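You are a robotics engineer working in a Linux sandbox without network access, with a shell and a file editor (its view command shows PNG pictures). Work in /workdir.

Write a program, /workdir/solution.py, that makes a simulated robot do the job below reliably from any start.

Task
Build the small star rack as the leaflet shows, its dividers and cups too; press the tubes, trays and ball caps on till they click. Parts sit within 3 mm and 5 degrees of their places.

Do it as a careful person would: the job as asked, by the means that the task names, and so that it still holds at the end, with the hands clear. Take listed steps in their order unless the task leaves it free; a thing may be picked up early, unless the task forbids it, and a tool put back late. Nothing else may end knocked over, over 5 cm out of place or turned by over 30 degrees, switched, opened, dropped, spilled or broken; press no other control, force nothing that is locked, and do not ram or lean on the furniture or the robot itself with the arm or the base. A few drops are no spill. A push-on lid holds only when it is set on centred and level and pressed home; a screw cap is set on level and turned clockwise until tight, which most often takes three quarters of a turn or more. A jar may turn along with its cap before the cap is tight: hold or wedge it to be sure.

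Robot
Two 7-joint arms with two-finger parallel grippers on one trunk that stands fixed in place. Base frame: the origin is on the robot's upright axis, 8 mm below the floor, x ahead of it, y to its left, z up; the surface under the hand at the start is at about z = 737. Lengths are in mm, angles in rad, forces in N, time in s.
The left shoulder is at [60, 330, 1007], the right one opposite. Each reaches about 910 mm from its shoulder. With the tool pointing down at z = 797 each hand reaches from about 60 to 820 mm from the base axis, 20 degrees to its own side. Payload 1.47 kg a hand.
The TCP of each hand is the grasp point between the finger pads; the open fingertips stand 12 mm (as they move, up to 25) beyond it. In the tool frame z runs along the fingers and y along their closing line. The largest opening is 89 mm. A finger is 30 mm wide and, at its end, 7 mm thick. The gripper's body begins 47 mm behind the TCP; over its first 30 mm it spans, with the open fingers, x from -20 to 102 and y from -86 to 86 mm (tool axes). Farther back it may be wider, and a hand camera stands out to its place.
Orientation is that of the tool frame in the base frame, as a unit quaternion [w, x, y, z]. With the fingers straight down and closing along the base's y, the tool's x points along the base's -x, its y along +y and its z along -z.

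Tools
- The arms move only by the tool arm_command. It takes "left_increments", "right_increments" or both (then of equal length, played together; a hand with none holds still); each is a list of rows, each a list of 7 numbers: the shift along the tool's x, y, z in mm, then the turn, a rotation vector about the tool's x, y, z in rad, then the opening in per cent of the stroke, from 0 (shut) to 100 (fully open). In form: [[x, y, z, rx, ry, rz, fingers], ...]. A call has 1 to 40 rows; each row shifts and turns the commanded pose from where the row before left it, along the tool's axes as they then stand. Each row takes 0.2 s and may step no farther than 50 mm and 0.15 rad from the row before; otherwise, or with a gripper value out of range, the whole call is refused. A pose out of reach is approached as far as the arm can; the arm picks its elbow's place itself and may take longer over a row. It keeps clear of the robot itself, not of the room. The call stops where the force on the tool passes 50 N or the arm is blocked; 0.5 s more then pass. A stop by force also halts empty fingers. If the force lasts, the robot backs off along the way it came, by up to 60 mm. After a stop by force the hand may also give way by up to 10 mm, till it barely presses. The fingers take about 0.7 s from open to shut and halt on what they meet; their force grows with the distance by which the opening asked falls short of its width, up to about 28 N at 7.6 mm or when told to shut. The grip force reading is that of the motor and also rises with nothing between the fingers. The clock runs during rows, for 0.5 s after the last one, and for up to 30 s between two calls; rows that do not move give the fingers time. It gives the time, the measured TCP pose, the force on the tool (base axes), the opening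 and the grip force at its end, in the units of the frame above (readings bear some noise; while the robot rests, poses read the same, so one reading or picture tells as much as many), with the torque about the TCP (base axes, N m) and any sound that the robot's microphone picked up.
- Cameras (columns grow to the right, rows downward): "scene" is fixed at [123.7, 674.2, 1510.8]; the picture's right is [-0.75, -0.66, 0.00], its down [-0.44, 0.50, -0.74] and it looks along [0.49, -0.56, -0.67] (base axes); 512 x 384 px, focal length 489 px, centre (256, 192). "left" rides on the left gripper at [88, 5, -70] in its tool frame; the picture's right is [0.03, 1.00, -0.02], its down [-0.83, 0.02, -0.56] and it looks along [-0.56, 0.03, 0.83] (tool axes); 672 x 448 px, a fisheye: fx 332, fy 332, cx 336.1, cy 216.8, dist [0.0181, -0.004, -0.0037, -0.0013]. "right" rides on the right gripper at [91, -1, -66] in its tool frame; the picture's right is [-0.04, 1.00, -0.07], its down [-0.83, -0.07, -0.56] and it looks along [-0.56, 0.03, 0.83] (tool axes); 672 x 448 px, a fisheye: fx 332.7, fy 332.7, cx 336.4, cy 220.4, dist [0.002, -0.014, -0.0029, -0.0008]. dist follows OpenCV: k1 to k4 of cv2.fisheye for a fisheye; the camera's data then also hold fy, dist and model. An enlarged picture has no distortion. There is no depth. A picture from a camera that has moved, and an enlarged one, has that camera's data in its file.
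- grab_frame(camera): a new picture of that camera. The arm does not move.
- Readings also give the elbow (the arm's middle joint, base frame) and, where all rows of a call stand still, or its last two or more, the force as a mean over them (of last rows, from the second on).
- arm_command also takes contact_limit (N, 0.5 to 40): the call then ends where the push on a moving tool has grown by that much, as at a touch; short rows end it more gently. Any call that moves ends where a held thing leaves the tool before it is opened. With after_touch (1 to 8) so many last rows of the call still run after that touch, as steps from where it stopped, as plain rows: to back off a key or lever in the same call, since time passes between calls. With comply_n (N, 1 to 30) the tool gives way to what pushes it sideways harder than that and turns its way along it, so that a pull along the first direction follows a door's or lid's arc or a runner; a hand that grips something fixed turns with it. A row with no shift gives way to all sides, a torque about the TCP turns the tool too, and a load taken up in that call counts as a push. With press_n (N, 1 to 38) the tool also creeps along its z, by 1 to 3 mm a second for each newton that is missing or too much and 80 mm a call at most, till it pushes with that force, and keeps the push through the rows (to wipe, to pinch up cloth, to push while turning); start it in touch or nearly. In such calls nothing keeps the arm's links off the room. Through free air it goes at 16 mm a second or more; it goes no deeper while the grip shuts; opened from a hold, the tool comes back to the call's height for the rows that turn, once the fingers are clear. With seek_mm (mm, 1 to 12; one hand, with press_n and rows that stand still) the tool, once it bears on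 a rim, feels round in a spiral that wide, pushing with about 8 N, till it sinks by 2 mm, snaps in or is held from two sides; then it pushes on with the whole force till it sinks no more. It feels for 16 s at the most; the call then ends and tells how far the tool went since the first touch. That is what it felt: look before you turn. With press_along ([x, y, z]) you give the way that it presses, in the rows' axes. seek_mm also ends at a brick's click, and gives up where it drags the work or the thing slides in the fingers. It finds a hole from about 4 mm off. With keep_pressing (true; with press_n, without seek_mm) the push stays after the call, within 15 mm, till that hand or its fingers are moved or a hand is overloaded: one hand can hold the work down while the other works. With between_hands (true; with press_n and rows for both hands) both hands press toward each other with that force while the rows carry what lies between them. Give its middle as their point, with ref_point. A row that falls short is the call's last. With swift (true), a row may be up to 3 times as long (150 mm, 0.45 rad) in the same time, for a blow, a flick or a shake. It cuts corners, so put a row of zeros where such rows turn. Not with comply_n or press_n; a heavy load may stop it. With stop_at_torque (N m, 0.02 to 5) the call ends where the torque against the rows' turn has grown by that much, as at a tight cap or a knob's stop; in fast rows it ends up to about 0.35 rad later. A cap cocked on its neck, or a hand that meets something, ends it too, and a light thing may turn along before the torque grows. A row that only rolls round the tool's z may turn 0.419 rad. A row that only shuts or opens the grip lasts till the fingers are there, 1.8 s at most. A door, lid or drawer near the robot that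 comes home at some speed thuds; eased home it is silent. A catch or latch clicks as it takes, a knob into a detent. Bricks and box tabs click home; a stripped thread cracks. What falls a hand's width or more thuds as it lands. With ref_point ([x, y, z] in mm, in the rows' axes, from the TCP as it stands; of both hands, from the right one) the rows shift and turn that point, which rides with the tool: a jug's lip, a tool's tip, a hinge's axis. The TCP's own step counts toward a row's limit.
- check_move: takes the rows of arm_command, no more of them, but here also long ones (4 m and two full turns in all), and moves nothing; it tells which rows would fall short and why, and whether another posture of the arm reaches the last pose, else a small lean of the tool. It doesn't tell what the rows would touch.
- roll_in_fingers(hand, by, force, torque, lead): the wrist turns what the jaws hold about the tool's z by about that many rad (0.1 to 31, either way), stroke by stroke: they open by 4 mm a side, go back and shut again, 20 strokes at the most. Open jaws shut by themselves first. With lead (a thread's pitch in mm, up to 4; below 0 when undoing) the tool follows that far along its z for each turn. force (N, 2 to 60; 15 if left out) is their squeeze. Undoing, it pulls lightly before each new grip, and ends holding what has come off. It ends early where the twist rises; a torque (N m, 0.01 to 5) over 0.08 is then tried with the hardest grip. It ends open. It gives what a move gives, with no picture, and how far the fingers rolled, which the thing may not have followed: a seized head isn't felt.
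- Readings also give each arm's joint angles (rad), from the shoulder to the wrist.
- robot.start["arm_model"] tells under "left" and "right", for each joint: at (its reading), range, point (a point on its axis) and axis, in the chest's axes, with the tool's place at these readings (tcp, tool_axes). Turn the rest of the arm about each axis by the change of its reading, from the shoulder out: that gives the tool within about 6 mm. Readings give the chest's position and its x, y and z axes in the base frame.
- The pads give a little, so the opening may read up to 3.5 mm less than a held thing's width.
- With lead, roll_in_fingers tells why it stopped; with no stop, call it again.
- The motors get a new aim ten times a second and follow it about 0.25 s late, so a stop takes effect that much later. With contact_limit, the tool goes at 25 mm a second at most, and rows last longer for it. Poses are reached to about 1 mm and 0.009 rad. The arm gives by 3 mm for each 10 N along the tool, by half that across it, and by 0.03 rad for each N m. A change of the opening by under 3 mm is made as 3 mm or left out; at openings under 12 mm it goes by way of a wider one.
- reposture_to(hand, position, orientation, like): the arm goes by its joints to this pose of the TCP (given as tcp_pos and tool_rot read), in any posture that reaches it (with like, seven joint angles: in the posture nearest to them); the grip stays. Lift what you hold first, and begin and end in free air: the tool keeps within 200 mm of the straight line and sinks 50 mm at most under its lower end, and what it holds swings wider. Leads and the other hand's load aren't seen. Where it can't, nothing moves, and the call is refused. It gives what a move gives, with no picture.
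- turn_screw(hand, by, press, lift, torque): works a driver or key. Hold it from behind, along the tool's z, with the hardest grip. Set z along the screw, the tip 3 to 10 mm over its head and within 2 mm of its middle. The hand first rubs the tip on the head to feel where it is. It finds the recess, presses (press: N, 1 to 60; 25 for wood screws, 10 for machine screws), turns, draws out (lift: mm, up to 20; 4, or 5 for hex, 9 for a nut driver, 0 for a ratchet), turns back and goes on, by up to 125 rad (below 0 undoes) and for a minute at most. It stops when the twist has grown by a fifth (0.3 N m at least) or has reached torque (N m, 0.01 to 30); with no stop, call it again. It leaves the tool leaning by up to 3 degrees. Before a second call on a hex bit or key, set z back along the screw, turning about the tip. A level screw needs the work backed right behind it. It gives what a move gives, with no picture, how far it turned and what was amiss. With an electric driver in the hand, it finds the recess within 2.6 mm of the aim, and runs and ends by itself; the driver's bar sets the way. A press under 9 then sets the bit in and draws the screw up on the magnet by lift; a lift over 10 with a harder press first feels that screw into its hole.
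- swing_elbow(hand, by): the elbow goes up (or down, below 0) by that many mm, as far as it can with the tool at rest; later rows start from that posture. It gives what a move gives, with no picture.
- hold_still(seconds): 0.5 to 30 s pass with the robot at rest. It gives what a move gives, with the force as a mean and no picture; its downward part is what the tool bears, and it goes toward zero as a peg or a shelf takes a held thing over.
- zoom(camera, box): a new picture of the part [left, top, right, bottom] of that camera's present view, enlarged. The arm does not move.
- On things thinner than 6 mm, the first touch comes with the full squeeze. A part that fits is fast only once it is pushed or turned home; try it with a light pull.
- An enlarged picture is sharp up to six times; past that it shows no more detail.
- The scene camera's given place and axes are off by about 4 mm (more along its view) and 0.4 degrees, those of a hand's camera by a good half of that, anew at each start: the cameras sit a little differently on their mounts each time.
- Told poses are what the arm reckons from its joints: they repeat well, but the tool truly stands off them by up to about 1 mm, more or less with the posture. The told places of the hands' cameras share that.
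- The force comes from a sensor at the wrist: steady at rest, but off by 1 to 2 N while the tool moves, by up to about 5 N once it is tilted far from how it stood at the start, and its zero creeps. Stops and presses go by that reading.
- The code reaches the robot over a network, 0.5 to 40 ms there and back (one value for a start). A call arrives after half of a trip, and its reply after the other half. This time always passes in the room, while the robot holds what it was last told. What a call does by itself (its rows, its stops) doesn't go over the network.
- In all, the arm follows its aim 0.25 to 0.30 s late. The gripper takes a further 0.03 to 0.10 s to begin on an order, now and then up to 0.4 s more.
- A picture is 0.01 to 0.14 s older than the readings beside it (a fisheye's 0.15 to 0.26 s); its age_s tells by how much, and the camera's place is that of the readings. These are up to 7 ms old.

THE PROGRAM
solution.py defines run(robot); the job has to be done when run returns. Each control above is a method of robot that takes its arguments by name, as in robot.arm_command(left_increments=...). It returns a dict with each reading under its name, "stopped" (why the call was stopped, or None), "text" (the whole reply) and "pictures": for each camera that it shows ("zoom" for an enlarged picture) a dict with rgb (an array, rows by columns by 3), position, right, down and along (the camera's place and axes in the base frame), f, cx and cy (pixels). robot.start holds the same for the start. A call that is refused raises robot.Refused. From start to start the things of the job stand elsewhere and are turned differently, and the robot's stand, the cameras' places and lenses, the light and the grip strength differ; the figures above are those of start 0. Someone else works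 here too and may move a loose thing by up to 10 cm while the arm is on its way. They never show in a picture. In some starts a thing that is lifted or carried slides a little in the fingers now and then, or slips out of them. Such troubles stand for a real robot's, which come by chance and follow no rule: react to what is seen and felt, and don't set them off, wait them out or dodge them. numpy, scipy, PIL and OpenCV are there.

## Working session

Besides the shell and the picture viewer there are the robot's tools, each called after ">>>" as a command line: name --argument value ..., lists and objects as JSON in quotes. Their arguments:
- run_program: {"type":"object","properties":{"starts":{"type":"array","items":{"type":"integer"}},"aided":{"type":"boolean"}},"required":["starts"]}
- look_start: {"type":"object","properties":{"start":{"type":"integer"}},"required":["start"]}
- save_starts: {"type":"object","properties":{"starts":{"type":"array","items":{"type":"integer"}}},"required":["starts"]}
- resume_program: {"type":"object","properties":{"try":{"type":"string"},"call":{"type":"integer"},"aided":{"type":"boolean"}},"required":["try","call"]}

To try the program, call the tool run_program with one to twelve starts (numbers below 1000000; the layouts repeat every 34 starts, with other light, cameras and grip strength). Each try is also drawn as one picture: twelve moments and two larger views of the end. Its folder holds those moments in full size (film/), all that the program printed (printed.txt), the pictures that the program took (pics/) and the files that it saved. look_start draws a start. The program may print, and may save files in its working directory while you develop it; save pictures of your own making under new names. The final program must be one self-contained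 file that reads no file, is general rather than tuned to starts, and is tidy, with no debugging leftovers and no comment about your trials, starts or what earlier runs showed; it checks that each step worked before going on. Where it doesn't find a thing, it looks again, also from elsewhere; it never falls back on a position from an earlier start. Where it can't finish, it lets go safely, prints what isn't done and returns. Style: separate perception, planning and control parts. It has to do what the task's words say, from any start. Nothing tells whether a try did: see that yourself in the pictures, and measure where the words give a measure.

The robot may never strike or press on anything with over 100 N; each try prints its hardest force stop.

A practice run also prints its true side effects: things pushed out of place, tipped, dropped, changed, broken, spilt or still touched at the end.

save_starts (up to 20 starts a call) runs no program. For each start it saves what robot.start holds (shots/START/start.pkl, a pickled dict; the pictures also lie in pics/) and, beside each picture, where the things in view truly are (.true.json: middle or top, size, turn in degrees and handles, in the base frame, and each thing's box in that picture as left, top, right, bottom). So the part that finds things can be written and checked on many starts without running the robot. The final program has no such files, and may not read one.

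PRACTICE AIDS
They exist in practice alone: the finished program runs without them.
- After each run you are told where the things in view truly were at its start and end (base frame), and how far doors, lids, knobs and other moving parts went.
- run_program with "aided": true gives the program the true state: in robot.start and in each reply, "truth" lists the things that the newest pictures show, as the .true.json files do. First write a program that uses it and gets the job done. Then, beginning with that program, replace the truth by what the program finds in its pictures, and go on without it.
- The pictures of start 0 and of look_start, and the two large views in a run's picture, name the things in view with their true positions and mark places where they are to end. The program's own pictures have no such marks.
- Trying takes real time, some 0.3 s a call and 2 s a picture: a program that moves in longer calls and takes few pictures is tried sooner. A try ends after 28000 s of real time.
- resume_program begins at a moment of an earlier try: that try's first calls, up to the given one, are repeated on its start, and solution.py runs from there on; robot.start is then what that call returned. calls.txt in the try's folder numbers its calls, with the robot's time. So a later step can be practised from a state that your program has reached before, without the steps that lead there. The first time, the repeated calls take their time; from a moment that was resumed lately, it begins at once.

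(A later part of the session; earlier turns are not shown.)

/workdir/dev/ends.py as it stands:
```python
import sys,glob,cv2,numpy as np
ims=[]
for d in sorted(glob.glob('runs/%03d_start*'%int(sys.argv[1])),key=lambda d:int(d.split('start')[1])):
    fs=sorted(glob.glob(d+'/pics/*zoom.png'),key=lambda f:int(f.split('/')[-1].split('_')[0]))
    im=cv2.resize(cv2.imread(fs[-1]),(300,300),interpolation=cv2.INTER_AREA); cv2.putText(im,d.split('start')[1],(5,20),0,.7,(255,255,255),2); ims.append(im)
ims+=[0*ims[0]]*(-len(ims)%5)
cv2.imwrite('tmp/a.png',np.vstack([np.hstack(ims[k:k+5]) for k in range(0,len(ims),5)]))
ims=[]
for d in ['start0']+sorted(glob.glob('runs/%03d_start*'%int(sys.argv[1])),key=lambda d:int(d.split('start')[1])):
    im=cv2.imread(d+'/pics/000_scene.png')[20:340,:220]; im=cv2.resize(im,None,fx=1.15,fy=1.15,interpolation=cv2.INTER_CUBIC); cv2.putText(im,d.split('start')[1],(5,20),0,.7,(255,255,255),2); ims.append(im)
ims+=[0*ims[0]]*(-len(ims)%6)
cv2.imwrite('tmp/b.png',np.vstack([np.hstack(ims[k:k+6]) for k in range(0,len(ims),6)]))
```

View /workdir/tmp/a.png

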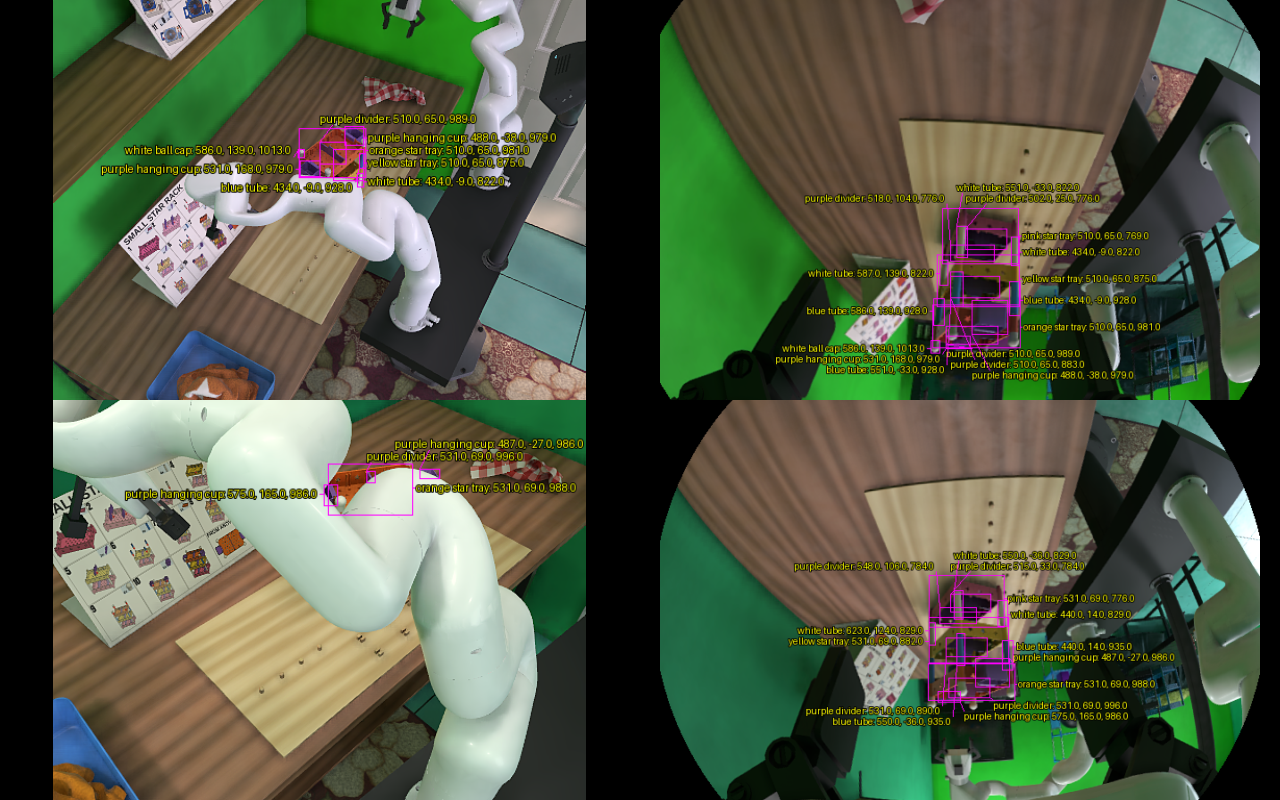

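>>> run_program --starts '[30,31,32,33,54,55,57,61,62,63]'

```text
start 30: the program ran to its end; ended at 1220 s after 847 calls; force stops 0; side effects: none; picture: runs/043_start30/film.png
truly, at the start (base frame, mm): pink star tray middle [630.0, -6.0, 768.0], turned -77.0 degrees; purple divider middle [437.0, 95.0, 759.0], turned -153.0 degrees; purple divider middle [383.0, 116.0, 759.0], turned -179.0 degrees; purple divider middle [428.0, -62.0, 759.0], turned 178.0 degrees; purple divider middle [381.0, -52.0, 759.0], turned 26.0 degrees; purple hanging cup middle [408.0, 308.0, 761.0], turned -144.0 degrees; purple hanging cup middle [358.0, -282.0, 761.0], turned -24.0 degrees; yellow star tray middle [617.0, 273.0, 768.0], turned 76.0 degrees; orange star tray middle [603.0, -239.0, 768.0], turned -57.0 degrees; white tube middle [455.0, -159.0, 773.0], turned -97.0 degrees; white tube middle [486.0, 242.0, 773.0], turned -63.0 degrees; white tube middle [466.0, 302.0, 773.0], turned -77.0 degrees; white tube middle [474.0, -309.0, 773.0], turned -78.0 degrees; blue tube middle [496.0, 194.0, 773.0], turned -115.0 degrees; blue tube middle [448.0, -231.0, 773.0], turned -131.0 degrees; blue tube middle [448.0, -265.0, 773.0], turned -157.0 degrees
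truly, at the end (base frame, mm): pink star tray middle [560.0, 101.0, 768.0], turned -91.0 degrees; purple divider middle [561.0, 141.0, 775.0], turned -91.0 degrees; purple divider middle [560.0, 100.0, 988.0], turned 89.0 degrees; purple divider middle [560.0, 61.0, 775.0], turned -91.0 degrees; purple divider middle [560.0, 101.0, 881.0], turned 89.0 degrees; purple hanging cup middle [562.0, 206.0, 977.0], turned 89.0 degrees; purple hanging cup middle [559.0, -5.0, 977.0], turned -91.0 degrees; yellow star tray middle [560.0, 101.0, 874.0], turned 89.0 degrees; orange star tray middle [560.0, 101.0, 980.0], turned -91.0 degrees; white tube middle [619.0, 12.0, 821.0], turned -96.0 degrees; white tube middle [621.0, 188.0, 821.0], turned -78.0 degrees; white tube middle [499.0, 14.0, 821.0], turned -107.0 degrees; white tube middle [501.0, 190.0, 821.0], turned -33.0 degrees; blue tube middle [501.0, 190.0, 927.0], turned -129.0 degrees; blue tube middle [499.0, 14.0, 927.0], turned -115.0 degrees; blue tube middle [619.0, 12.0, 927.0], turned -142.0 degrees
Trying again: the yellow tray is askew in the hand.
Trying again: the left arm met something as it put the yellow tray down.
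Trying again: the yellow tray does not lie as it seemed to.
The rack is built.

start 31: the program ran to its end; ended at 1011 s after 749 calls; force stops 0; side effects: none; picture: runs/043_start31/film.png
truly, at the start (base frame, mm): pink star tray middle [532.0, -87.0, 769.0], turned 165.0 degrees; purple divider middle [373.0, 60.0, 761.0], turned 174.0 degrees; purple divider middle [323.0, 65.0, 761.0], turned 174.0 degrees; purple divider middle [358.0, -89.0, 761.0], turned 174.0 degrees; purple divider middle [308.0, -85.0, 761.0], turned 174.0 degrees; purple hanging cup middle [348.0, 302.0, 762.0], turned -157.0 degrees; purple hanging cup middle [332.0, -316.0, 762.0], turned 176.0 degrees; yellow star tray middle [522.0, -330.0, 765.0], turned -6.0 degrees; orange star tray middle [572.0, 272.0, 769.0], turned -94.0 degrees; white tube middle [436.0, 185.0, 774.0], turned -85.0 degrees; white tube middle [387.0, -295.0, 774.0], turned -27.0 degrees; white tube middle [384.0, -225.0, 774.0], turned 9.0 degrees; white tube middle [415.0, 329.0, 774.0], turned 94.0 degrees; blue tube middle [418.0, 295.0, 774.0], turned -56.0 degrees; blue tube middle [373.0, -254.0, 774.0], turned 159.0 degrees; blue tube middle [418.0, 216.0, 774.0], turned 78.0 degrees
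truly, at the end (base frame, mm): pink star tray middle [516.0, -29.0, 769.0], turned 100.0 degrees; purple divider middle [509.0, 10.0, 777.0], turned 100.0 degrees; purple divider middle [524.0, -69.0, 777.0], turned 100.0 degrees; purple divider middle [517.0, -29.0, 883.0], turned 100.0 degrees; purple divider middle [517.0, -29.0, 989.0], turned -80.0 degrees; purple hanging cup middle [499.0, 75.0, 979.0], turned 100.0 degrees; purple hanging cup middle [535.0, -133.0, 979.0], turned -80.0 degrees; yellow star tray middle [516.0, -29.0, 875.0], turned 100.0 degrees; orange star tray middle [516.0, -29.0, 981.0], turned -80.0 degrees; white tube middle [560.0, 68.0, 822.0], turned -99.0 degrees; white tube middle [442.0, 47.0, 822.0], turned 19.0 degrees; white tube middle [591.0, -105.0, 822.0], turned 24.0 degrees; white tube middle [473.0, -126.0, 822.0], turned 46.0 degrees; blue tube middle [561.0, 68.0, 928.0], turned -86.0 degrees; blue tube middle [472.0, -126.0, 928.0], turned 170.0 degrees; blue tube middle [442.0, 48.0, 928.0], turned 63.0 degrees
Trying again: the pink tray is not in the right hand.
Trying again: the orange tray is not in the left hand.
The rack is built.

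start 32: the program ran to its end; ended at 1526 s after 1086 calls; force stops 0; side effects: none; picture: runs/043_start32/film.png
truly, at the start (base frame, mm): pink star tray middle [585.0, -111.0, 770.0], turned -136.0 degrees; purple divider middle [439.0, -19.0, 762.0], turned 0.0 degrees; purple divider middle [375.0, 5.0, 762.0], turned 10.0 degrees; purple divider middle [425.0, -147.0, 762.0], turned 171.0 degrees; purple divider middle [363.0, -154.0, 762.0], turned -169.0 degrees; purple hanging cup middle [414.0, 243.0, 763.0], turned -126.0 degrees; purple hanging cup middle [391.0, -441.0, 763.0], turned 8.0 degrees; yellow star tray middle [616.0, 148.0, 770.0], turned 80.0 degrees; orange star tray middle [641.0, -436.0, 766.0], turned -111.0 degrees; white tube middle [488.0, -444.0, 775.0], turned -96.0 degrees; white tube middle [465.0, -290.0, 775.0], turned -149.0 degrees; white tube middle [463.0, 206.0, 775.0], turned -73.0 degrees; white tube middle [496.0, 237.0, 775.0], turned 173.0 degrees; blue tube middle [474.0, 131.0, 775.0], turned -140.0 degrees; blue tube middle [463.0, -407.0, 775.0], turned 126.0 degrees; blue tube middle [465.0, 85.0, 775.0], turned 138.0 degrees
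truly, at the end (base frame, mm): pink star tray middle [543.0, -73.0, 770.0], turned -89.0 degrees; purple divider middle [542.0, -33.0, 778.0], turned -89.0 degrees; purple divider middle [543.0, -72.0, 884.0], turned 91.0 degrees; purple divider middle [544.0, -112.0, 778.0], turned -89.0 degrees; purple divider middle [543.0, -73.0, 990.0], turned -88.0 degrees; purple hanging cup middle [540.0, 33.0, 980.0], turned 92.0 degrees; purple hanging cup middle [547.0, -178.0, 980.0], turned -88.0 degrees; yellow star tray middle [543.0, -73.0, 876.0], turned 91.0 degrees; orange star tray middle [543.0, -73.0, 983.0], turned -88.0 degrees; white tube middle [485.0, -162.0, 823.0], turned -45.0 degrees; white tube middle [605.0, -159.0, 823.0], turned -132.0 degrees; white tube middle [601.0, 17.0, 823.0], turned -87.0 degrees; white tube middle [481.0, 14.0, 823.0], turned 144.0 degrees; blue tube middle [481.0, 14.0, 929.0], turned -154.0 degrees; blue tube middle [485.0, -162.0, 929.0], turned 157.0 degrees; blue tube middle [601.0, 17.0, 929.0], turned -2.0 degrees
Trying again: the blue tube is not in the right hand.
Trying again: the blue tube is not in the left hand.
Trying again: the purple cup is not in the right hand.
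The rack is built.

start 33: the program ran to its end; ended at 1129 s after 814 calls; force stops 0; side effects: none; picture: runs/043_start33/film.png
truly, at the start (base frame, mm): pink star tray middle [441.0, 101.0, 762.0], turned -64.0 degrees; purple divider middle [325.0, 174.0, 753.0], turned -179.0 degrees; purple divider middle [276.0, 166.0, 753.0], turned -179.0 degrees; purple divider middle [339.0, 23.0, 753.0], turned 178.0 degrees; purple divider middle [277.0, 16.0, 753.0], turned -179.0 degrees; purple hanging cup middle [267.0, 394.0, 755.0], turned -10.0 degrees; purple hanging cup middle [296.0, -273.0, 755.0], turned 163.0 degrees; yellow star tray middle [494.0, 368.0, 762.0], turned -89.0 degrees; orange star tray middle [485.0, -293.0, 758.0], turned 158.0 degrees; white tube middle [357.0, 273.0, 767.0], turned -17.0 degrees; white tube middle [354.0, -147.0, 767.0], turned 153.0 degrees; white tube middle [340.0, 380.0, 767.0], turned 55.0 degrees; white tube middle [351.0, -91.0, 767.0], turned -135.0 degrees; blue tube middle [348.0, -252.0, 767.0], turned 120.0 degrees; blue tube middle [361.0, 361.0, 767.0], turned 2.0 degrees; blue tube middle [354.0, -190.0, 767.0], turned 34.0 degrees
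truly, at the end (base frame, mm): pink star tray middle [508.0, -10.0, 762.0], turned -89.0 degrees; purple divider middle [508.0, -10.0, 875.0], turned 91.0 degrees; purple divider middle [509.0, -10.0, 982.0], turned 91.0 degrees; purple divider middle [508.0, 30.0, 769.0], turned -89.0 degrees; purple divider middle [509.0, -50.0, 769.0], turned 91.0 degrees; purple hanging cup middle [508.0, 96.0, 971.0], turned 91.0 degrees; purple hanging cup middle [510.0, -115.0, 971.0], turned -89.0 degrees; yellow star tray middle [508.0, -10.0, 868.0], turned -89.0 degrees; orange star tray middle [508.0, -10.0, 974.0], turned 91.0 degrees; white tube middle [568.0, 79.0, 815.0], turned -92.0 degrees; white tube middle [449.0, -98.0, 815.0], turned 151.0 degrees; white tube middle [448.0, 78.0, 815.0], turned 55.0 degrees; white tube middle [569.0, -97.0, 815.0], turned -150.0 degrees; blue tube middle [569.0, -97.0, 921.0], turned -165.0 degrees; blue tube middle [448.0, 78.0, 921.0], turned -43.0 degrees; blue tube middle [449.0, -98.0, 921.0], turned 34.0 degrees
Trying again: the purple cup does not lie as it seemed to.
Trying again: the left arm fell short.
Trying again: the purple cup does not lie as it seemed to.
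The rack is built.

start 54: the program ran to its end; ended at 1128 s after 800 calls; force stops 0; side effects: none; picture: runs/043_start54/film.png
truly, at the start (base frame, mm): pink star tray middle [480.0, -13.0, 776.0], turned -101.0 degrees; purple divider middle [334.0, 34.0, 767.0], turned 150.0 degrees; purple divider middle [290.0, 54.0, 767.0], turned -177.0 degrees; purple divider middle [333.0, -75.0, 767.0], turned -4.0 degrees; purple divider middle [297.0, -96.0, 767.0], turned -177.0 degrees; purple hanging cup middle [298.0, 289.0, 769.0], turned 13.0 degrees; purple hanging cup middle [314.0, -312.0, 769.0], turned -161.0 degrees; yellow star tray middle [595.0, -330.0, 772.0], turned -64.0 degrees; orange star tray middle [511.0, 253.0, 776.0], turned -94.0 degrees; white tube middle [404.0, -375.0, 781.0], turned 116.0 degrees; white tube middle [360.0, 210.0, 781.0], turned -24.0 degrees; white tube middle [399.0, -201.0, 781.0], turned 166.0 degrees; white tube middle [373.0, -318.0, 781.0], turned 9.0 degrees; blue tube middle [352.0, 302.0, 781.0], turned 41.0 degrees; blue tube middle [377.0, 164.0, 781.0], turned -178.0 degrees; blue tube middle [349.0, 339.0, 781.0], turned 163.0 degrees
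truly, at the end (base frame, mm): pink star tray middle [482.0, -16.0, 776.0], turned -101.0 degrees; purple divider middle [482.0, -16.0, 889.0], turned 79.0 degrees; purple divider middle [482.0, -15.0, 996.0], turned -101.0 degrees; purple divider middle [490.0, 24.0, 783.0], turned 79.0 degrees; purple divider middle [475.0, -55.0, 783.0], turned 79.0 degrees; purple hanging cup middle [501.0, 88.0, 985.0], turned 79.0 degrees; purple hanging cup middle [462.0, -119.0, 985.0], turned -101.0 degrees; yellow star tray middle [482.0, -16.0, 882.0], turned 79.0 degrees; orange star tray middle [482.0, -16.0, 988.0], turned -101.0 degrees; white tube middle [524.0, -113.0, 829.0], turned 131.0 degrees; white tube middle [406.0, -91.0, 829.0], turned 7.0 degrees; white tube middle [439.0, 82.0, 829.0], turned -179.0 degrees; white tube middle [557.0, 59.0, 829.0], turned -36.0 degrees; blue tube middle [524.0, -113.0, 935.0], turned 146.0 degrees; blue tube middle [557.0, 60.0, 935.0], turned -178.0 degrees; blue tube middle [439.0, 82.0, 935.0], turned 118.0 degrees
Trying again: the white cap can't be put down as it is held.
The rack is built.

start 55: the program ran to its end; ended at 1503 s after 1032 calls; force stops 0; side effects: none; picture: runs/043_start55/film.png
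truly, at the start (base frame, mm): pink star tray middle [536.0, 18.0, 772.0], turned -90.0 degrees; purple divider middle [328.0, 47.0, 763.0], turned -165.0 degrees; purple divider middle [297.0, 45.0, 763.0], turned 5.0 degrees; purple divider middle [361.0, -125.0, 763.0], turned 4.0 degrees; purple divider middle [309.0, -105.0, 763.0], turned -175.0 degrees; purple hanging cup middle [292.0, 287.0, 765.0], turned -48.0 degrees; purple hanging cup middle [287.0, -286.0, 765.0], turned 16.0 degrees; yellow star tray middle [634.0, -272.0, 768.0], turned -32.0 degrees; orange star tray middle [498.0, 238.0, 772.0], turned 105.0 degrees; white tube middle [433.0, -257.0, 777.0], turned 70.0 degrees; white tube middle [396.0, -214.0, 777.0], turned -103.0 degrees; white tube middle [349.0, 278.0, 777.0], turned -128.0 degrees; white tube middle [436.0, -314.0, 777.0], turned 101.0 degrees; blue tube middle [356.0, 204.0, 777.0], turned 48.0 degrees; blue tube middle [357.0, 167.0, 777.0], turned -59.0 degrees; blue tube middle [352.0, 339.0, 777.0], turned 94.0 degrees
truly, at the end (base frame, mm): pink star tray middle [506.0, 9.0, 772.0], turned -81.0 degrees; purple divider middle [507.0, 9.0, 885.0], turned -81.0 degrees; purple divider middle [506.0, 9.0, 991.0], turned -80.0 degrees; purple divider middle [499.0, 48.0, 779.0], turned 99.0 degrees; purple divider middle [513.0, -31.0, 779.0], turned -81.0 degrees; purple hanging cup middle [489.0, 113.0, 981.0], turned 100.0 degrees; purple hanging cup middle [523.0, -95.0, 981.0], turned -80.0 degrees; yellow star tray middle [506.0, 9.0, 878.0], turned 99.0 degrees; orange star tray middle [506.0, 9.0, 984.0], turned 100.0 degrees; white tube middle [433.0, 86.0, 825.0], turned 119.0 degrees; white tube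 middle [461.0, -87.0, 825.0], turned -68.0 degrees; white tube middle [551.0, 106.0, 825.0], turned -137.0 degrees; white tube middle [580.0, -68.0, 825.0], turned 71.0 degrees; blue tube middle [432.0, 86.0, 931.0], turned 28.0 degrees; blue tube middle [461.0, -87.0, 931.0], turned -88.0 degrees; blue tube middle [551.0, 106.0, 931.0], turned 5.0 degrees
Trying again: the white tube did not stay in its place.
Trying again: the yellow tray is askew in the hand.
Trying again: the right arm met something as it put the yellow tray down.
Trying again: the yellow tray does not lie as it seemed to.
Trying again: the yellow tray is not in the right hand.
Trying again: the purple cup is not in the left hand.
Trying again: the right arm fell short.
Trying again: the purple cup does not lie as it seemed to.
The rack is built.

start 57: the program ran to its end; ended at 1427 s after 971 calls; force stops 0; side effects: none; picture: runs/043_start57/film.png
truly, at the start (base frame, mm): pink star tray middle [485.0, 49.0, 765.0], turned 64.0 degrees; purple divider middle [335.0, 120.0, 757.0], turned -175.0 degrees; purple divider middle [299.0, 123.0, 757.0], turned -175.0 degrees; purple divider middle [356.0, -13.0, 757.0], turned -144.0 degrees; purple divider middle [312.0, -26.0, 757.0], turned -175.0 degrees; purple hanging cup middle [273.0, 363.0, 758.0], turned 176.0 degrees; purple hanging cup middle [302.0, -280.0, 758.0], turned 87.0 degrees; yellow star tray middle [584.0, -190.0, 765.0], turned 141.0 degrees; orange star tray middle [482.0, 330.0, 765.0], turned -89.0 degrees; white tube middle [392.0, 226.0, 770.0], turned 53.0 degrees; white tube middle [355.0, 308.0, 770.0], turned -161.0 degrees; white tube middle [420.0, -271.0, 770.0], turned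 -96.0 degrees; white tube middle [378.0, 386.0, 770.0], turned 33.0 degrees; blue tube middle [428.0, -129.0, 770.0], turned 21.0 degrees; blue tube middle [429.0, -166.0, 770.0], turned -32.0 degrees; blue tube middle [431.0, -228.0, 770.0], turned -13.0 degrees
truly, at the end (base frame, mm): pink star tray middle [485.0, 50.0, 765.0], turned 63.0 degrees; purple divider middle [485.0, 50.0, 879.0], turned -117.0 degrees; purple divider middle [486.0, 50.0, 985.0], turned 63.0 degrees; purple divider middle [503.0, 86.0, 773.0], turned -117.0 degrees; purple divider middle [467.0, 14.0, 773.0], turned -117.0 degrees; purple hanging cup middle [533.0, 144.0, 975.0], turned 63.0 degrees; purple hanging cup middle [437.0, -44.0, 975.0], turned -117.0 degrees; yellow star tray middle [485.0, 50.0, 871.0], turned 63.0 degrees; orange star tray middle [485.0, 50.0, 977.0], turned -117.0 degrees; white tube middle [471.0, 155.0, 818.0], turned 39.0 degrees; white tube middle [392.0, -2.0, 818.0], turned 92.0 degrees; white tube middle [499.0, -56.0, 818.0], turned 162.0 degrees; white tube middle [578.0, 101.0, 818.0], turned -48.0 degrees; blue tube middle [471.0, 155.0, 924.0], turned -12.0 degrees; blue tube middle [392.0, -2.0, 924.0], turned -18.0 degrees; blue tube middle [499.0, -56.0, 924.0], turned 1.0 degrees
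Trying again: the white tube is not in the right hand.
Trying again: the purple divider is not in the left hand.
Trying again: the purple divider does not lie as it seemed to.
Trying again: the right arm met something on its way to the purple divider.
Trying again: the purple divider does not lie as it seemed to.
Trying again: the white cap can't be put down as it is held.
Trying again: the purple cup is not in the left hand.
The rack is built.

start 61: the program ran to its end; ended at 1155 s after 826 calls; force stops 0; side effects: none; picture: runs/043_start61/film.png
truly, at the start (base frame, mm): pink star tray middle [527.0, -29.0, 764.0], turned -170.0 degrees; purple divider middle [340.0, 105.0, 755.0], turned -177.0 degrees; purple divider middle [303.0, 95.0, 755.0], turned 179.0 degrees; purple divider middle [347.0, -45.0, 755.0], turned -177.0 degrees; purple divider middle [303.0, -36.0, 755.0], turned 175.0 degrees; purple hanging cup middle [275.0, 291.0, 757.0], turned -90.0 degrees; purple hanging cup middle [284.0, -168.0, 757.0], turned 40.0 degrees; yellow star tray middle [495.0, 367.0, 764.0], turned 106.0 degrees; orange star tray middle [517.0, -326.0, 760.0], turned -118.0 degrees; white tube middle [417.0, -289.0, 769.0], turned 15.0 degrees; white tube middle [354.0, 281.0, 769.0], turned 76.0 degrees; white tube middle [348.0, 381.0, 769.0], turned 125.0 degrees; white tube middle [390.0, 211.0, 769.0], turned -85.0 degrees; blue tube middle [370.0, 311.0, 769.0], turned 125.0 degrees; blue tube middle [380.0, -215.0, 769.0], turned -141.0 degrees; blue tube middle [389.0, -282.0, 769.0], turned -91.0 degrees
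truly, at the end (base frame, mm): pink star tray middle [509.0, -12.0, 764.0], turned 93.0 degrees; purple divider middle [510.0, -12.0, 877.0], turned -87.0 degrees; purple divider middle [509.0, -12.0, 984.0], turned 93.0 degrees; purple divider middle [508.0, 28.0, 771.0], turned -87.0 degrees; purple divider middle [512.0, -52.0, 771.0], turned 93.0 degrees; purple hanging cup middle [503.0, 93.0, 973.0], turned 93.0 degrees; purple hanging cup middle [515.0, -117.0, 973.0], turned -87.0 degrees; yellow star tray middle [509.0, -12.0, 870.0], turned 93.0 degrees; orange star tray middle [509.0, -12.0, 976.0], turned -87.0 degrees; white tube middle [574.0, -96.0, 817.0], turned 46.0 degrees; white tube middle [455.0, -103.0, 817.0], turned 31.0 degrees; white tube middle [564.0, 80.0, 817.0], turned 111.0 degrees; white tube middle [444.0, 73.0, 817.0], turned -100.0 degrees; blue tube middle [564.0, 80.0, 923.0], turned 155.0 degrees; blue tube middle [574.0, -96.0, 923.0], turned -125.0 degrees; blue tube middle [455.0, -103.0, 923.0], turned -62.0 degrees
The rack is built.

start 62: the program ran to its end; ended at 1157 s after 837 calls; force stops 0; side effects: none; picture: runs/043_start62/film.png
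truly, at the start (base frame, mm): pink star tray middle [648.0, 25.0, 778.0], turned -77.0 degrees; purple divider middle [513.0, 103.0, 769.0], turned 173.0 degrees; purple divider middle [463.0, 110.0, 769.0], turned 173.0 degrees; purple divider middle [493.0, -46.0, 769.0], turned 173.0 degrees; purple divider middle [452.0, -63.0, 769.0], turned -173.0 degrees; purple hanging cup middle [492.0, 348.0, 771.0], turned 130.0 degrees; purple hanging cup middle [448.0, -228.0, 771.0], turned -25.0 degrees; yellow star tray middle [695.0, 285.0, 778.0], turned -116.0 degrees; orange star tray middle [674.0, -292.0, 774.0], turned 164.0 degrees; white tube middle [545.0, 218.0, 783.0], turned -49.0 degrees; white tube middle [480.0, -323.0, 783.0], turned -170.0 degrees; white tube middle [597.0, 315.0, 783.0], turned 18.0 degrees; white tube middle [578.0, 349.0, 783.0], turned 145.0 degrees; blue tube middle [507.0, -152.0, 783.0], turned -108.0 degrees; blue tube middle [500.0, -205.0, 783.0], turned 148.0 degrees; blue tube middle [493.0, -273.0, 783.0], turned -83.0 degrees
truly, at the end (base frame, mm): pink star tray middle [604.0, -5.0, 778.0], turned -97.0 degrees; purple divider middle [609.0, 34.0, 785.0], turned 83.0 degrees; purple divider middle [605.0, -5.0, 891.0], turned 83.0 degrees; purple divider middle [599.0, -45.0, 785.0], turned -97.0 degrees; purple divider middle [604.0, -6.0, 998.0], turned -97.0 degrees; purple hanging cup middle [618.0, 99.0, 987.0], turned 83.0 degrees; purple hanging cup middle [591.0, -110.0, 987.0], turned -97.0 degrees; yellow star tray middle [604.0, -5.0, 884.0], turned -97.0 degrees; orange star tray middle [604.0, -5.0, 990.0], turned -97.0 degrees; white tube middle [675.0, 74.0, 831.0], turned -62.0 degrees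; white tube middle [652.0, -100.0, 831.0], turned -154.0 degrees; white tube middle [556.0, 90.0, 831.0], turned 3.0 degrees; white tube middle [533.0, -85.0, 831.0], turned 115.0 degrees; blue tube middle [675.0, 74.0, 937.0], turned -137.0 degrees; blue tube middle [533.0, -85.0, 937.0], turned 164.0 degrees; blue tube middle [652.0, -100.0, 937.0], turned -174.0 degrees
The rack is built.

start 63: the program ran to its end; ended at 1153 s after 837 calls; force stops 0; side effects: none; picture: runs/043_start63/film.png
truly, at the start (base frame, mm): pink star tray middle [513.0, -23.0, 770.0], turned 179.0 degrees; purple divider middle [370.0, 159.0, 761.0], turned 30.0 degrees; purple divider middle [325.0, 167.0, 761.0], turned -176.0 degrees; purple divider middle [363.0, 34.0, 761.0], turned 173.0 degrees; purple divider middle [313.0, 11.0, 761.0], turned 177.0 degrees; purple hanging cup middle [329.0, 446.0, 763.0], turned -123.0 degrees; purple hanging cup middle [287.0, -217.0, 763.0], turned -64.0 degrees; yellow star tray middle [562.0, -289.0, 766.0], turned -135.0 degrees; orange star tray middle [530.0, 359.0, 770.0], turned -112.0 degrees; white tube middle [402.0, 279.0, 775.0], turned 97.0 degrees; white tube middle [388.0, -276.0, 775.0], turned -153.0 degrees; white tube middle [415.0, 362.0, 775.0], turned -141.0 degrees; white tube middle [399.0, -98.0, 775.0], turned -46.0 degrees; blue tube middle [401.0, 428.0, 775.0], turned 48.0 degrees; blue tube middle [398.0, -177.0, 775.0], turned -139.0 degrees; blue tube middle [400.0, -222.0, 775.0], turned -36.0 degrees
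truly, at the end (base frame, mm): pink star tray middle [523.0, 17.0, 770.0], turned 86.0 degrees; purple divider middle [524.0, 17.0, 883.0], turned 86.0 degrees; purple divider middle [523.0, 16.0, 990.0], turned 86.0 degrees; purple divider middle [526.0, 57.0, 777.0], turned 86.0 degrees; purple divider middle [521.0, -23.0, 777.0], turned -93.0 degrees; purple hanging cup middle [530.0, 122.0, 979.0], turned 86.0 degrees; purple hanging cup middle [516.0, -88.0, 979.0], turned -94.0 degrees; yellow star tray middle [523.0, 17.0, 876.0], turned -94.0 degrees; orange star tray middle [523.0, 17.0, 982.0], turned -94.0 degrees; white tube middle [589.0, 101.0, 823.0], turned 82.0 degrees; white tube middle [458.0, -67.0, 823.0], turned -94.0 degrees; white tube middle [469.0, 108.0, 823.0], turned -172.0 degrees; white tube middle [578.0, -75.0, 823.0], turned -61.0 degrees; blue tube middle [469.0, 109.0, 929.0], turned 3.0 degrees; blue tube middle [458.0, -67.0, 929.0], turned -123.0 degrees; blue tube middle [578.0, -75.0, 929.0], turned -21.0 degrees
Trying again: the left arm can't get the purple divider loose.
Trying again: the left arm can't get the purple divider loose.
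Trying again: the white cap can't be put down as it is held.
The rack is built.
```

```bash
cd /workdir && cmp solution.py tmp/sol_042.py && echo same && python dev/ends.py 43; grep -c "is not in the" runs/04[23]_start*/printed.txt; for f in runs/04[23]_start*/printed.txt; do echo "== $f"; cat $f; done | cut -c1-200 | head -200
```

```text
same
runs/042_start20/printed.txt:2
runs/042_start21/printed.txt:0
runs/042_start22/printed.txt:0
runs/042_start23/printed.txt:0
runs/042_start24/printed.txt:1
runs/042_start25/printed.txt:0
runs/042_start26/printed.txt:1
runs/042_start27/printed.txt:2
runs/042_start28/printed.txt:1
runs/042_start29/printed.txt:0
runs/043_start30/printed.txt:0
runs/043_start31/printed.txt:2
runs/043_start32/printed.txt:3
runs/043_start33/printed.txt:0
runs/043_start54/printed.txt:0
runs/043_start55/printed.txt:2
runs/043_start57/printed.txt:3
runs/043_start61/printed.txt:0
runs/043_start62/printed.txt:0
runs/043_start63/printed.txt:0
== runs/042_start20/printed.txt
Trying again: the purple divider is not in the right hand.
Trying again: the purple divider is not in the right hand.
Trying again: the purple divider is hard to get at.
Trying again: the purple cup can't be put down as it is held.
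Trying again: the purple cup does not lie as it seemed to.
The rack is built.
== runs/042_start21/printed.txt
The rack is built.
== runs/042_start22/printed.txt
The rack is built.
== runs/042_start23/printed.txt
Trying again: the rack is not where it was.
The rack is built.
== runs/042_start24/printed.txt
Trying again: the purple cup is not in the right hand.
The rack is built.
== runs/042_start25/printed.txt
The rack is built.
== runs/042_start26/printed.txt
Trying again: the white cap is not in the right hand.
The rack is built.
== runs/042_start27/printed.txt
Trying again: the pink tray is not in the right hand.
Trying again: the white cap is not in the left hand.
The rack is built.
== runs/042_start28/printed.txt
Trying again: the pink tray does not lie as it seemed to.
Trying again: the white cap is not in the left hand.
The rack is built.
== runs/042_start29/printed.txt
Trying again: the left arm can't get the purple divider loose.
Trying again: the purple cup does not lie as it seemed to.
The rack is built.
== runs/043_start30/printed.txt
Trying again: the yellow tray is askew in the hand.
Trying again: the left arm met something as it put the yellow tray down.
Trying again: the yellow tray does not lie as it seemed to.
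The rack is built.
== runs/043_start31/printed.txt
Trying again: the pink tray is not in the right hand.
Trying again: the orange tray is not in the left hand.
The rack is built.
== runs/043_start32/printed.txt
Trying again: the blue tube is not in the right hand.
Trying again: the blue tube is not in the left hand.
Trying again: the purple cup is not in the right hand.
The rack is built.
== runs/043_start33/printed.txt
Trying again: the purple cup does not lie as it seemed to.
Trying again: the left arm fell short.
Trying again: the purple cup does not lie as it seemed to.
The rack is built.
== runs/043_start54/printed.txt
Trying again: the white cap can't be put down as it is held.
The rack is built.
== runs/043_start55/printed.txt
Trying again: the white tube did not stay in its place.
Trying again: the yellow tray is askew in the hand.
Trying again: the right arm met something as it put the yellow tray down.
Trying again: the yellow tray does not lie as it seemed to.
Trying again: the yellow tray is not in the right hand.
Trying again: the purple cup is not in the left hand.
Trying again: the right arm fell short.
Trying again: the purple cup does not lie as it seemed to.
The rack is built.
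== runs/043_start57/printed.txt
Trying again: the white tube is not in the right hand.
Trying again: the purple divider is not in the left hand.
Trying again: the purple divider does not lie as it seemed to.
Trying again: the right arm met something on its way to the purple divider.
Trying again: the purple divider does not lie as it seemed to.
Trying again: the white cap can't be put down as it is held.
Trying again: the purple cup is not in the left hand.
The rack is built.
== runs/043_start61/printed.txt
The rack is built.
== runs/043_start62/printed.txt
The rack is built.
== runs/043_start63/printed.txt
Trying again: the left arm can't get the purple divider loose.
Trying again: the left arm can't get the purple divider loose.
Trying again: the white cap can't be put down as it is held.
The rack is built.
```

View /workdir/tmp/a.png

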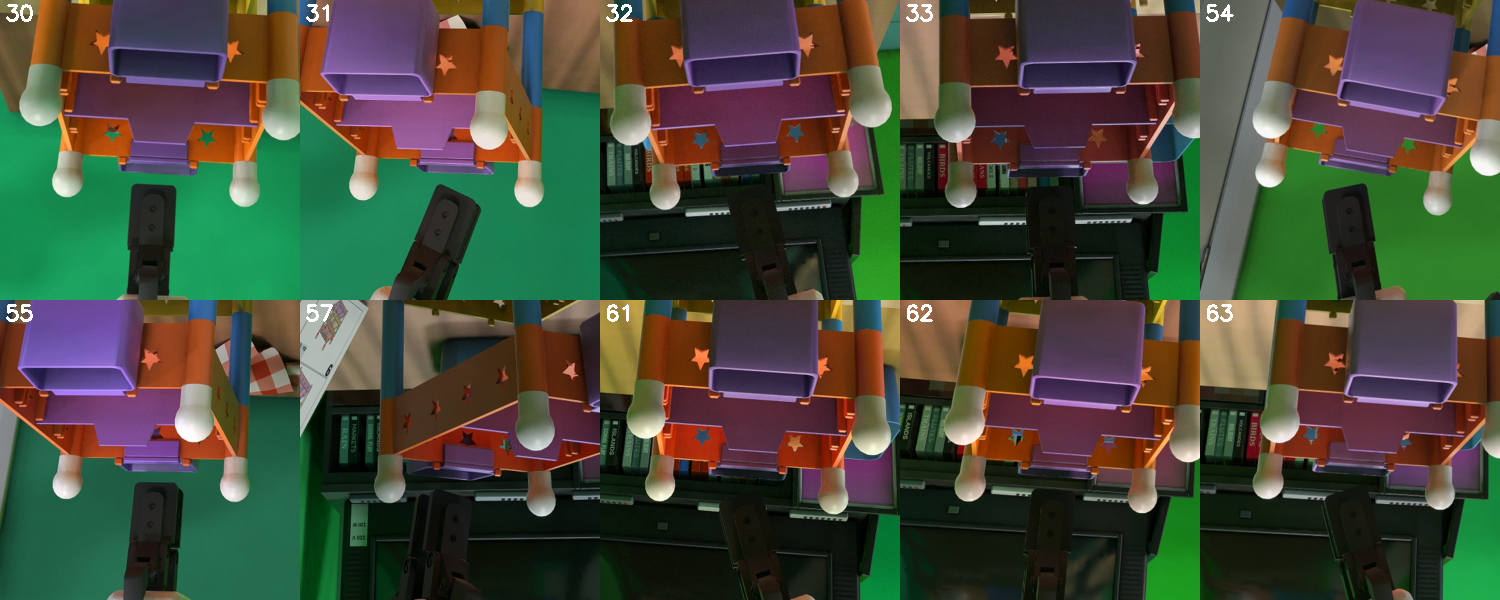

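View /workdir/tmp/b.png

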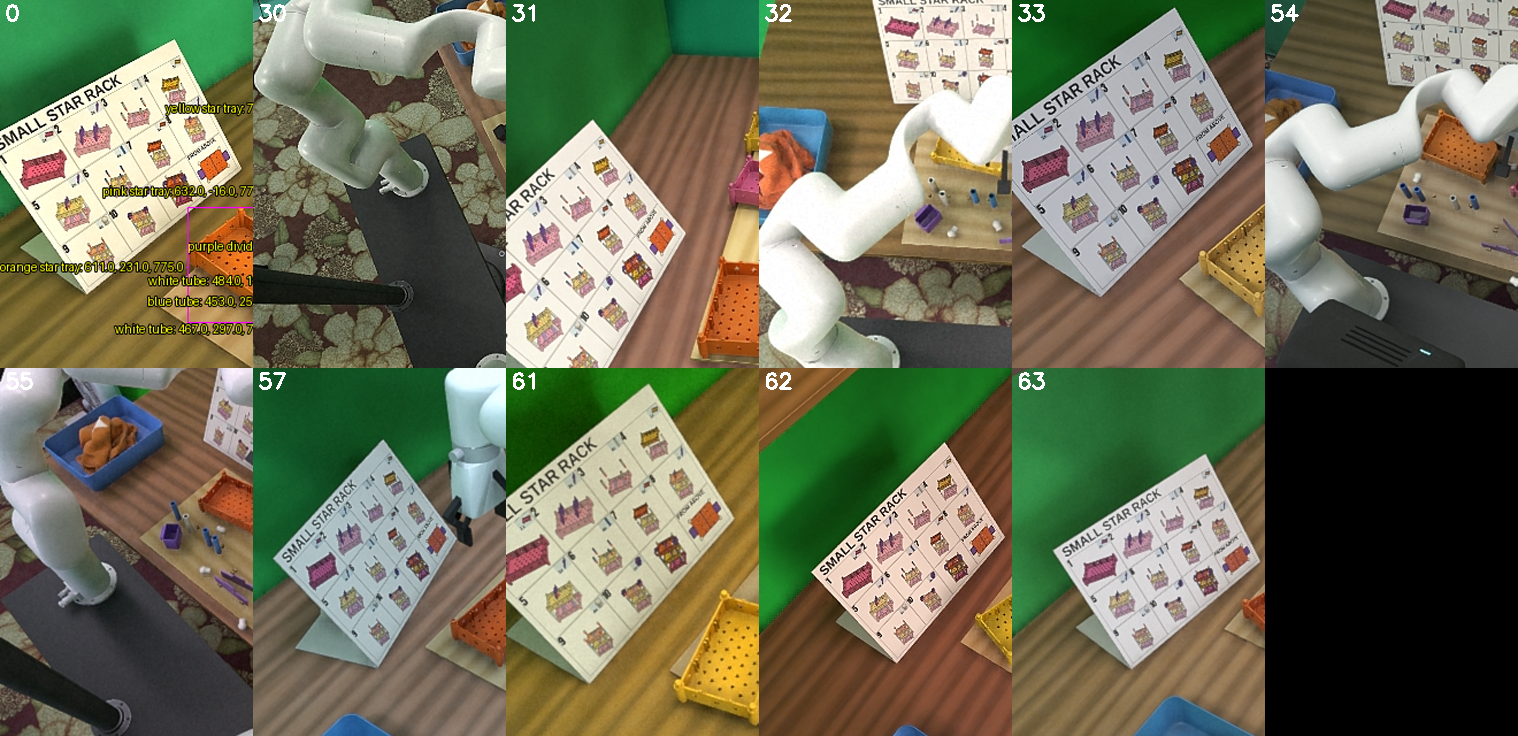

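```bash
cd /workdir; ls runs/043_start30; cat dev/ends.py
```

```text
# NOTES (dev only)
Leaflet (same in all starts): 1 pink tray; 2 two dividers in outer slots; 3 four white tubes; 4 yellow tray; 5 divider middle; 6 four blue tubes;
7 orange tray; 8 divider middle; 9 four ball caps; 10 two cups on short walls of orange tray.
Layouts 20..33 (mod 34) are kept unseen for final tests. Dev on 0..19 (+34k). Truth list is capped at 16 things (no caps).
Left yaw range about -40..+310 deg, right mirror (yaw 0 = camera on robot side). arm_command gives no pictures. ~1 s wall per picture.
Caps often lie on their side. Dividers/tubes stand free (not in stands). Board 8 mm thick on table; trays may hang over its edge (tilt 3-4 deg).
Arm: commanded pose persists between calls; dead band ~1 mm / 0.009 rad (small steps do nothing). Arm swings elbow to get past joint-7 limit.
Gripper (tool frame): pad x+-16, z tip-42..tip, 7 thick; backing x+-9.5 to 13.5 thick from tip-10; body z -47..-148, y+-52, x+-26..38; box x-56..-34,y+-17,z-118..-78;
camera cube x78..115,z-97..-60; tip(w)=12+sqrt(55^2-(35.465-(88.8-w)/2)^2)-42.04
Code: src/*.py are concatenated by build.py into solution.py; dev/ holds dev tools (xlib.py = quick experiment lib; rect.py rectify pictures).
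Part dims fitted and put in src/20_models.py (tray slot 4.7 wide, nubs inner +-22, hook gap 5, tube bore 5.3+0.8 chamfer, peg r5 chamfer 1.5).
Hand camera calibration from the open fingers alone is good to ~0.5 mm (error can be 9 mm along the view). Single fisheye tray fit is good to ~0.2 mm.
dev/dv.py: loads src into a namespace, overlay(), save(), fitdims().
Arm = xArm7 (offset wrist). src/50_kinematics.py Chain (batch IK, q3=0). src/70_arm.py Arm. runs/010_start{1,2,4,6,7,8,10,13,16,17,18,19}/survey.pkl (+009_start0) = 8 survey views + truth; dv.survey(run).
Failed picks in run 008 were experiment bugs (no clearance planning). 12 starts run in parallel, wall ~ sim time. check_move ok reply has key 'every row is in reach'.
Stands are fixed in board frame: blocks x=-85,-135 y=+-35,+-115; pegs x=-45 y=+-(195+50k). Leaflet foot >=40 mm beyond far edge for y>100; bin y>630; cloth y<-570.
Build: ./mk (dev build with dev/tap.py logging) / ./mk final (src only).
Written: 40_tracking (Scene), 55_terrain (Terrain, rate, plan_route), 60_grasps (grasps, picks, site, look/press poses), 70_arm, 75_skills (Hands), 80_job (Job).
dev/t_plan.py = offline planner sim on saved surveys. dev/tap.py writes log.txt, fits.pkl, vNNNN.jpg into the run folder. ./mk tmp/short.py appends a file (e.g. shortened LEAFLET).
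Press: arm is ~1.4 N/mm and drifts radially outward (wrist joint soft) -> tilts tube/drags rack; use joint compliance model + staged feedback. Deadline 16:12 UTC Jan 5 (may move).
dev/ed.py: sub(filenum,a,b), put(filenum,defname,newtext). ./mkres RUN START CALL [extra.py] builds a resume program from saved job state (call numbers of '== STEP' lines).
calls.txt
film
film.png
pics
printed.txt
solution.py
import sys,glob,cv2,numpy as np
ims=[]
for d in sorted(glob.glob('runs/%03d_start*'%int(sys.argv[1])),key=lambda d:int(d.split('start')[1])):
    fs=sorted(glob.glob(d+'/pics/*zoom.png'),key=lambda f:int(f.split('/')[-1].split('_')[0]))
    im=cv2.resize(cv2.imread(fs[-1]),(300,300),interpolation=cv2.INTER_AREA); cv2.putText(im,d.split('start')[1],(5,20),0,.7,(255,255,255),2); ims.append(im)
ims+=[0*ims[0]]*(-len(ims)%5)
cv2.imwrite('tmp/a.png',np.vstack([np.hstack(ims[k:k+5]) for k in range(0,len(ims),5)]))
ims=[]
for d in ['start0']+sorted(glob.glob('runs/%03d_start*'%int(sys.argv[1])),key=lambda d:int(d.split('start')[1])):
    im=cv2.imread(d+'/pics/000_scene.png')[20:340,:220]; im=cv2.resize(im,None,fx=1.15,fy=1.15,interpolation=cv2.INTER_CUBIC); cv2.putText(im,d.split('start')[1],(5,20),0,.7,(255,255,255),2); ims.append(im)
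ims+=[0*ims[0]]*(-len(ims)%6)
cv2.imwrite('tmp/b.png',np.vstack([np.hstack(ims[k:k+6]) for k in range(0,len(ims),6)]))
```

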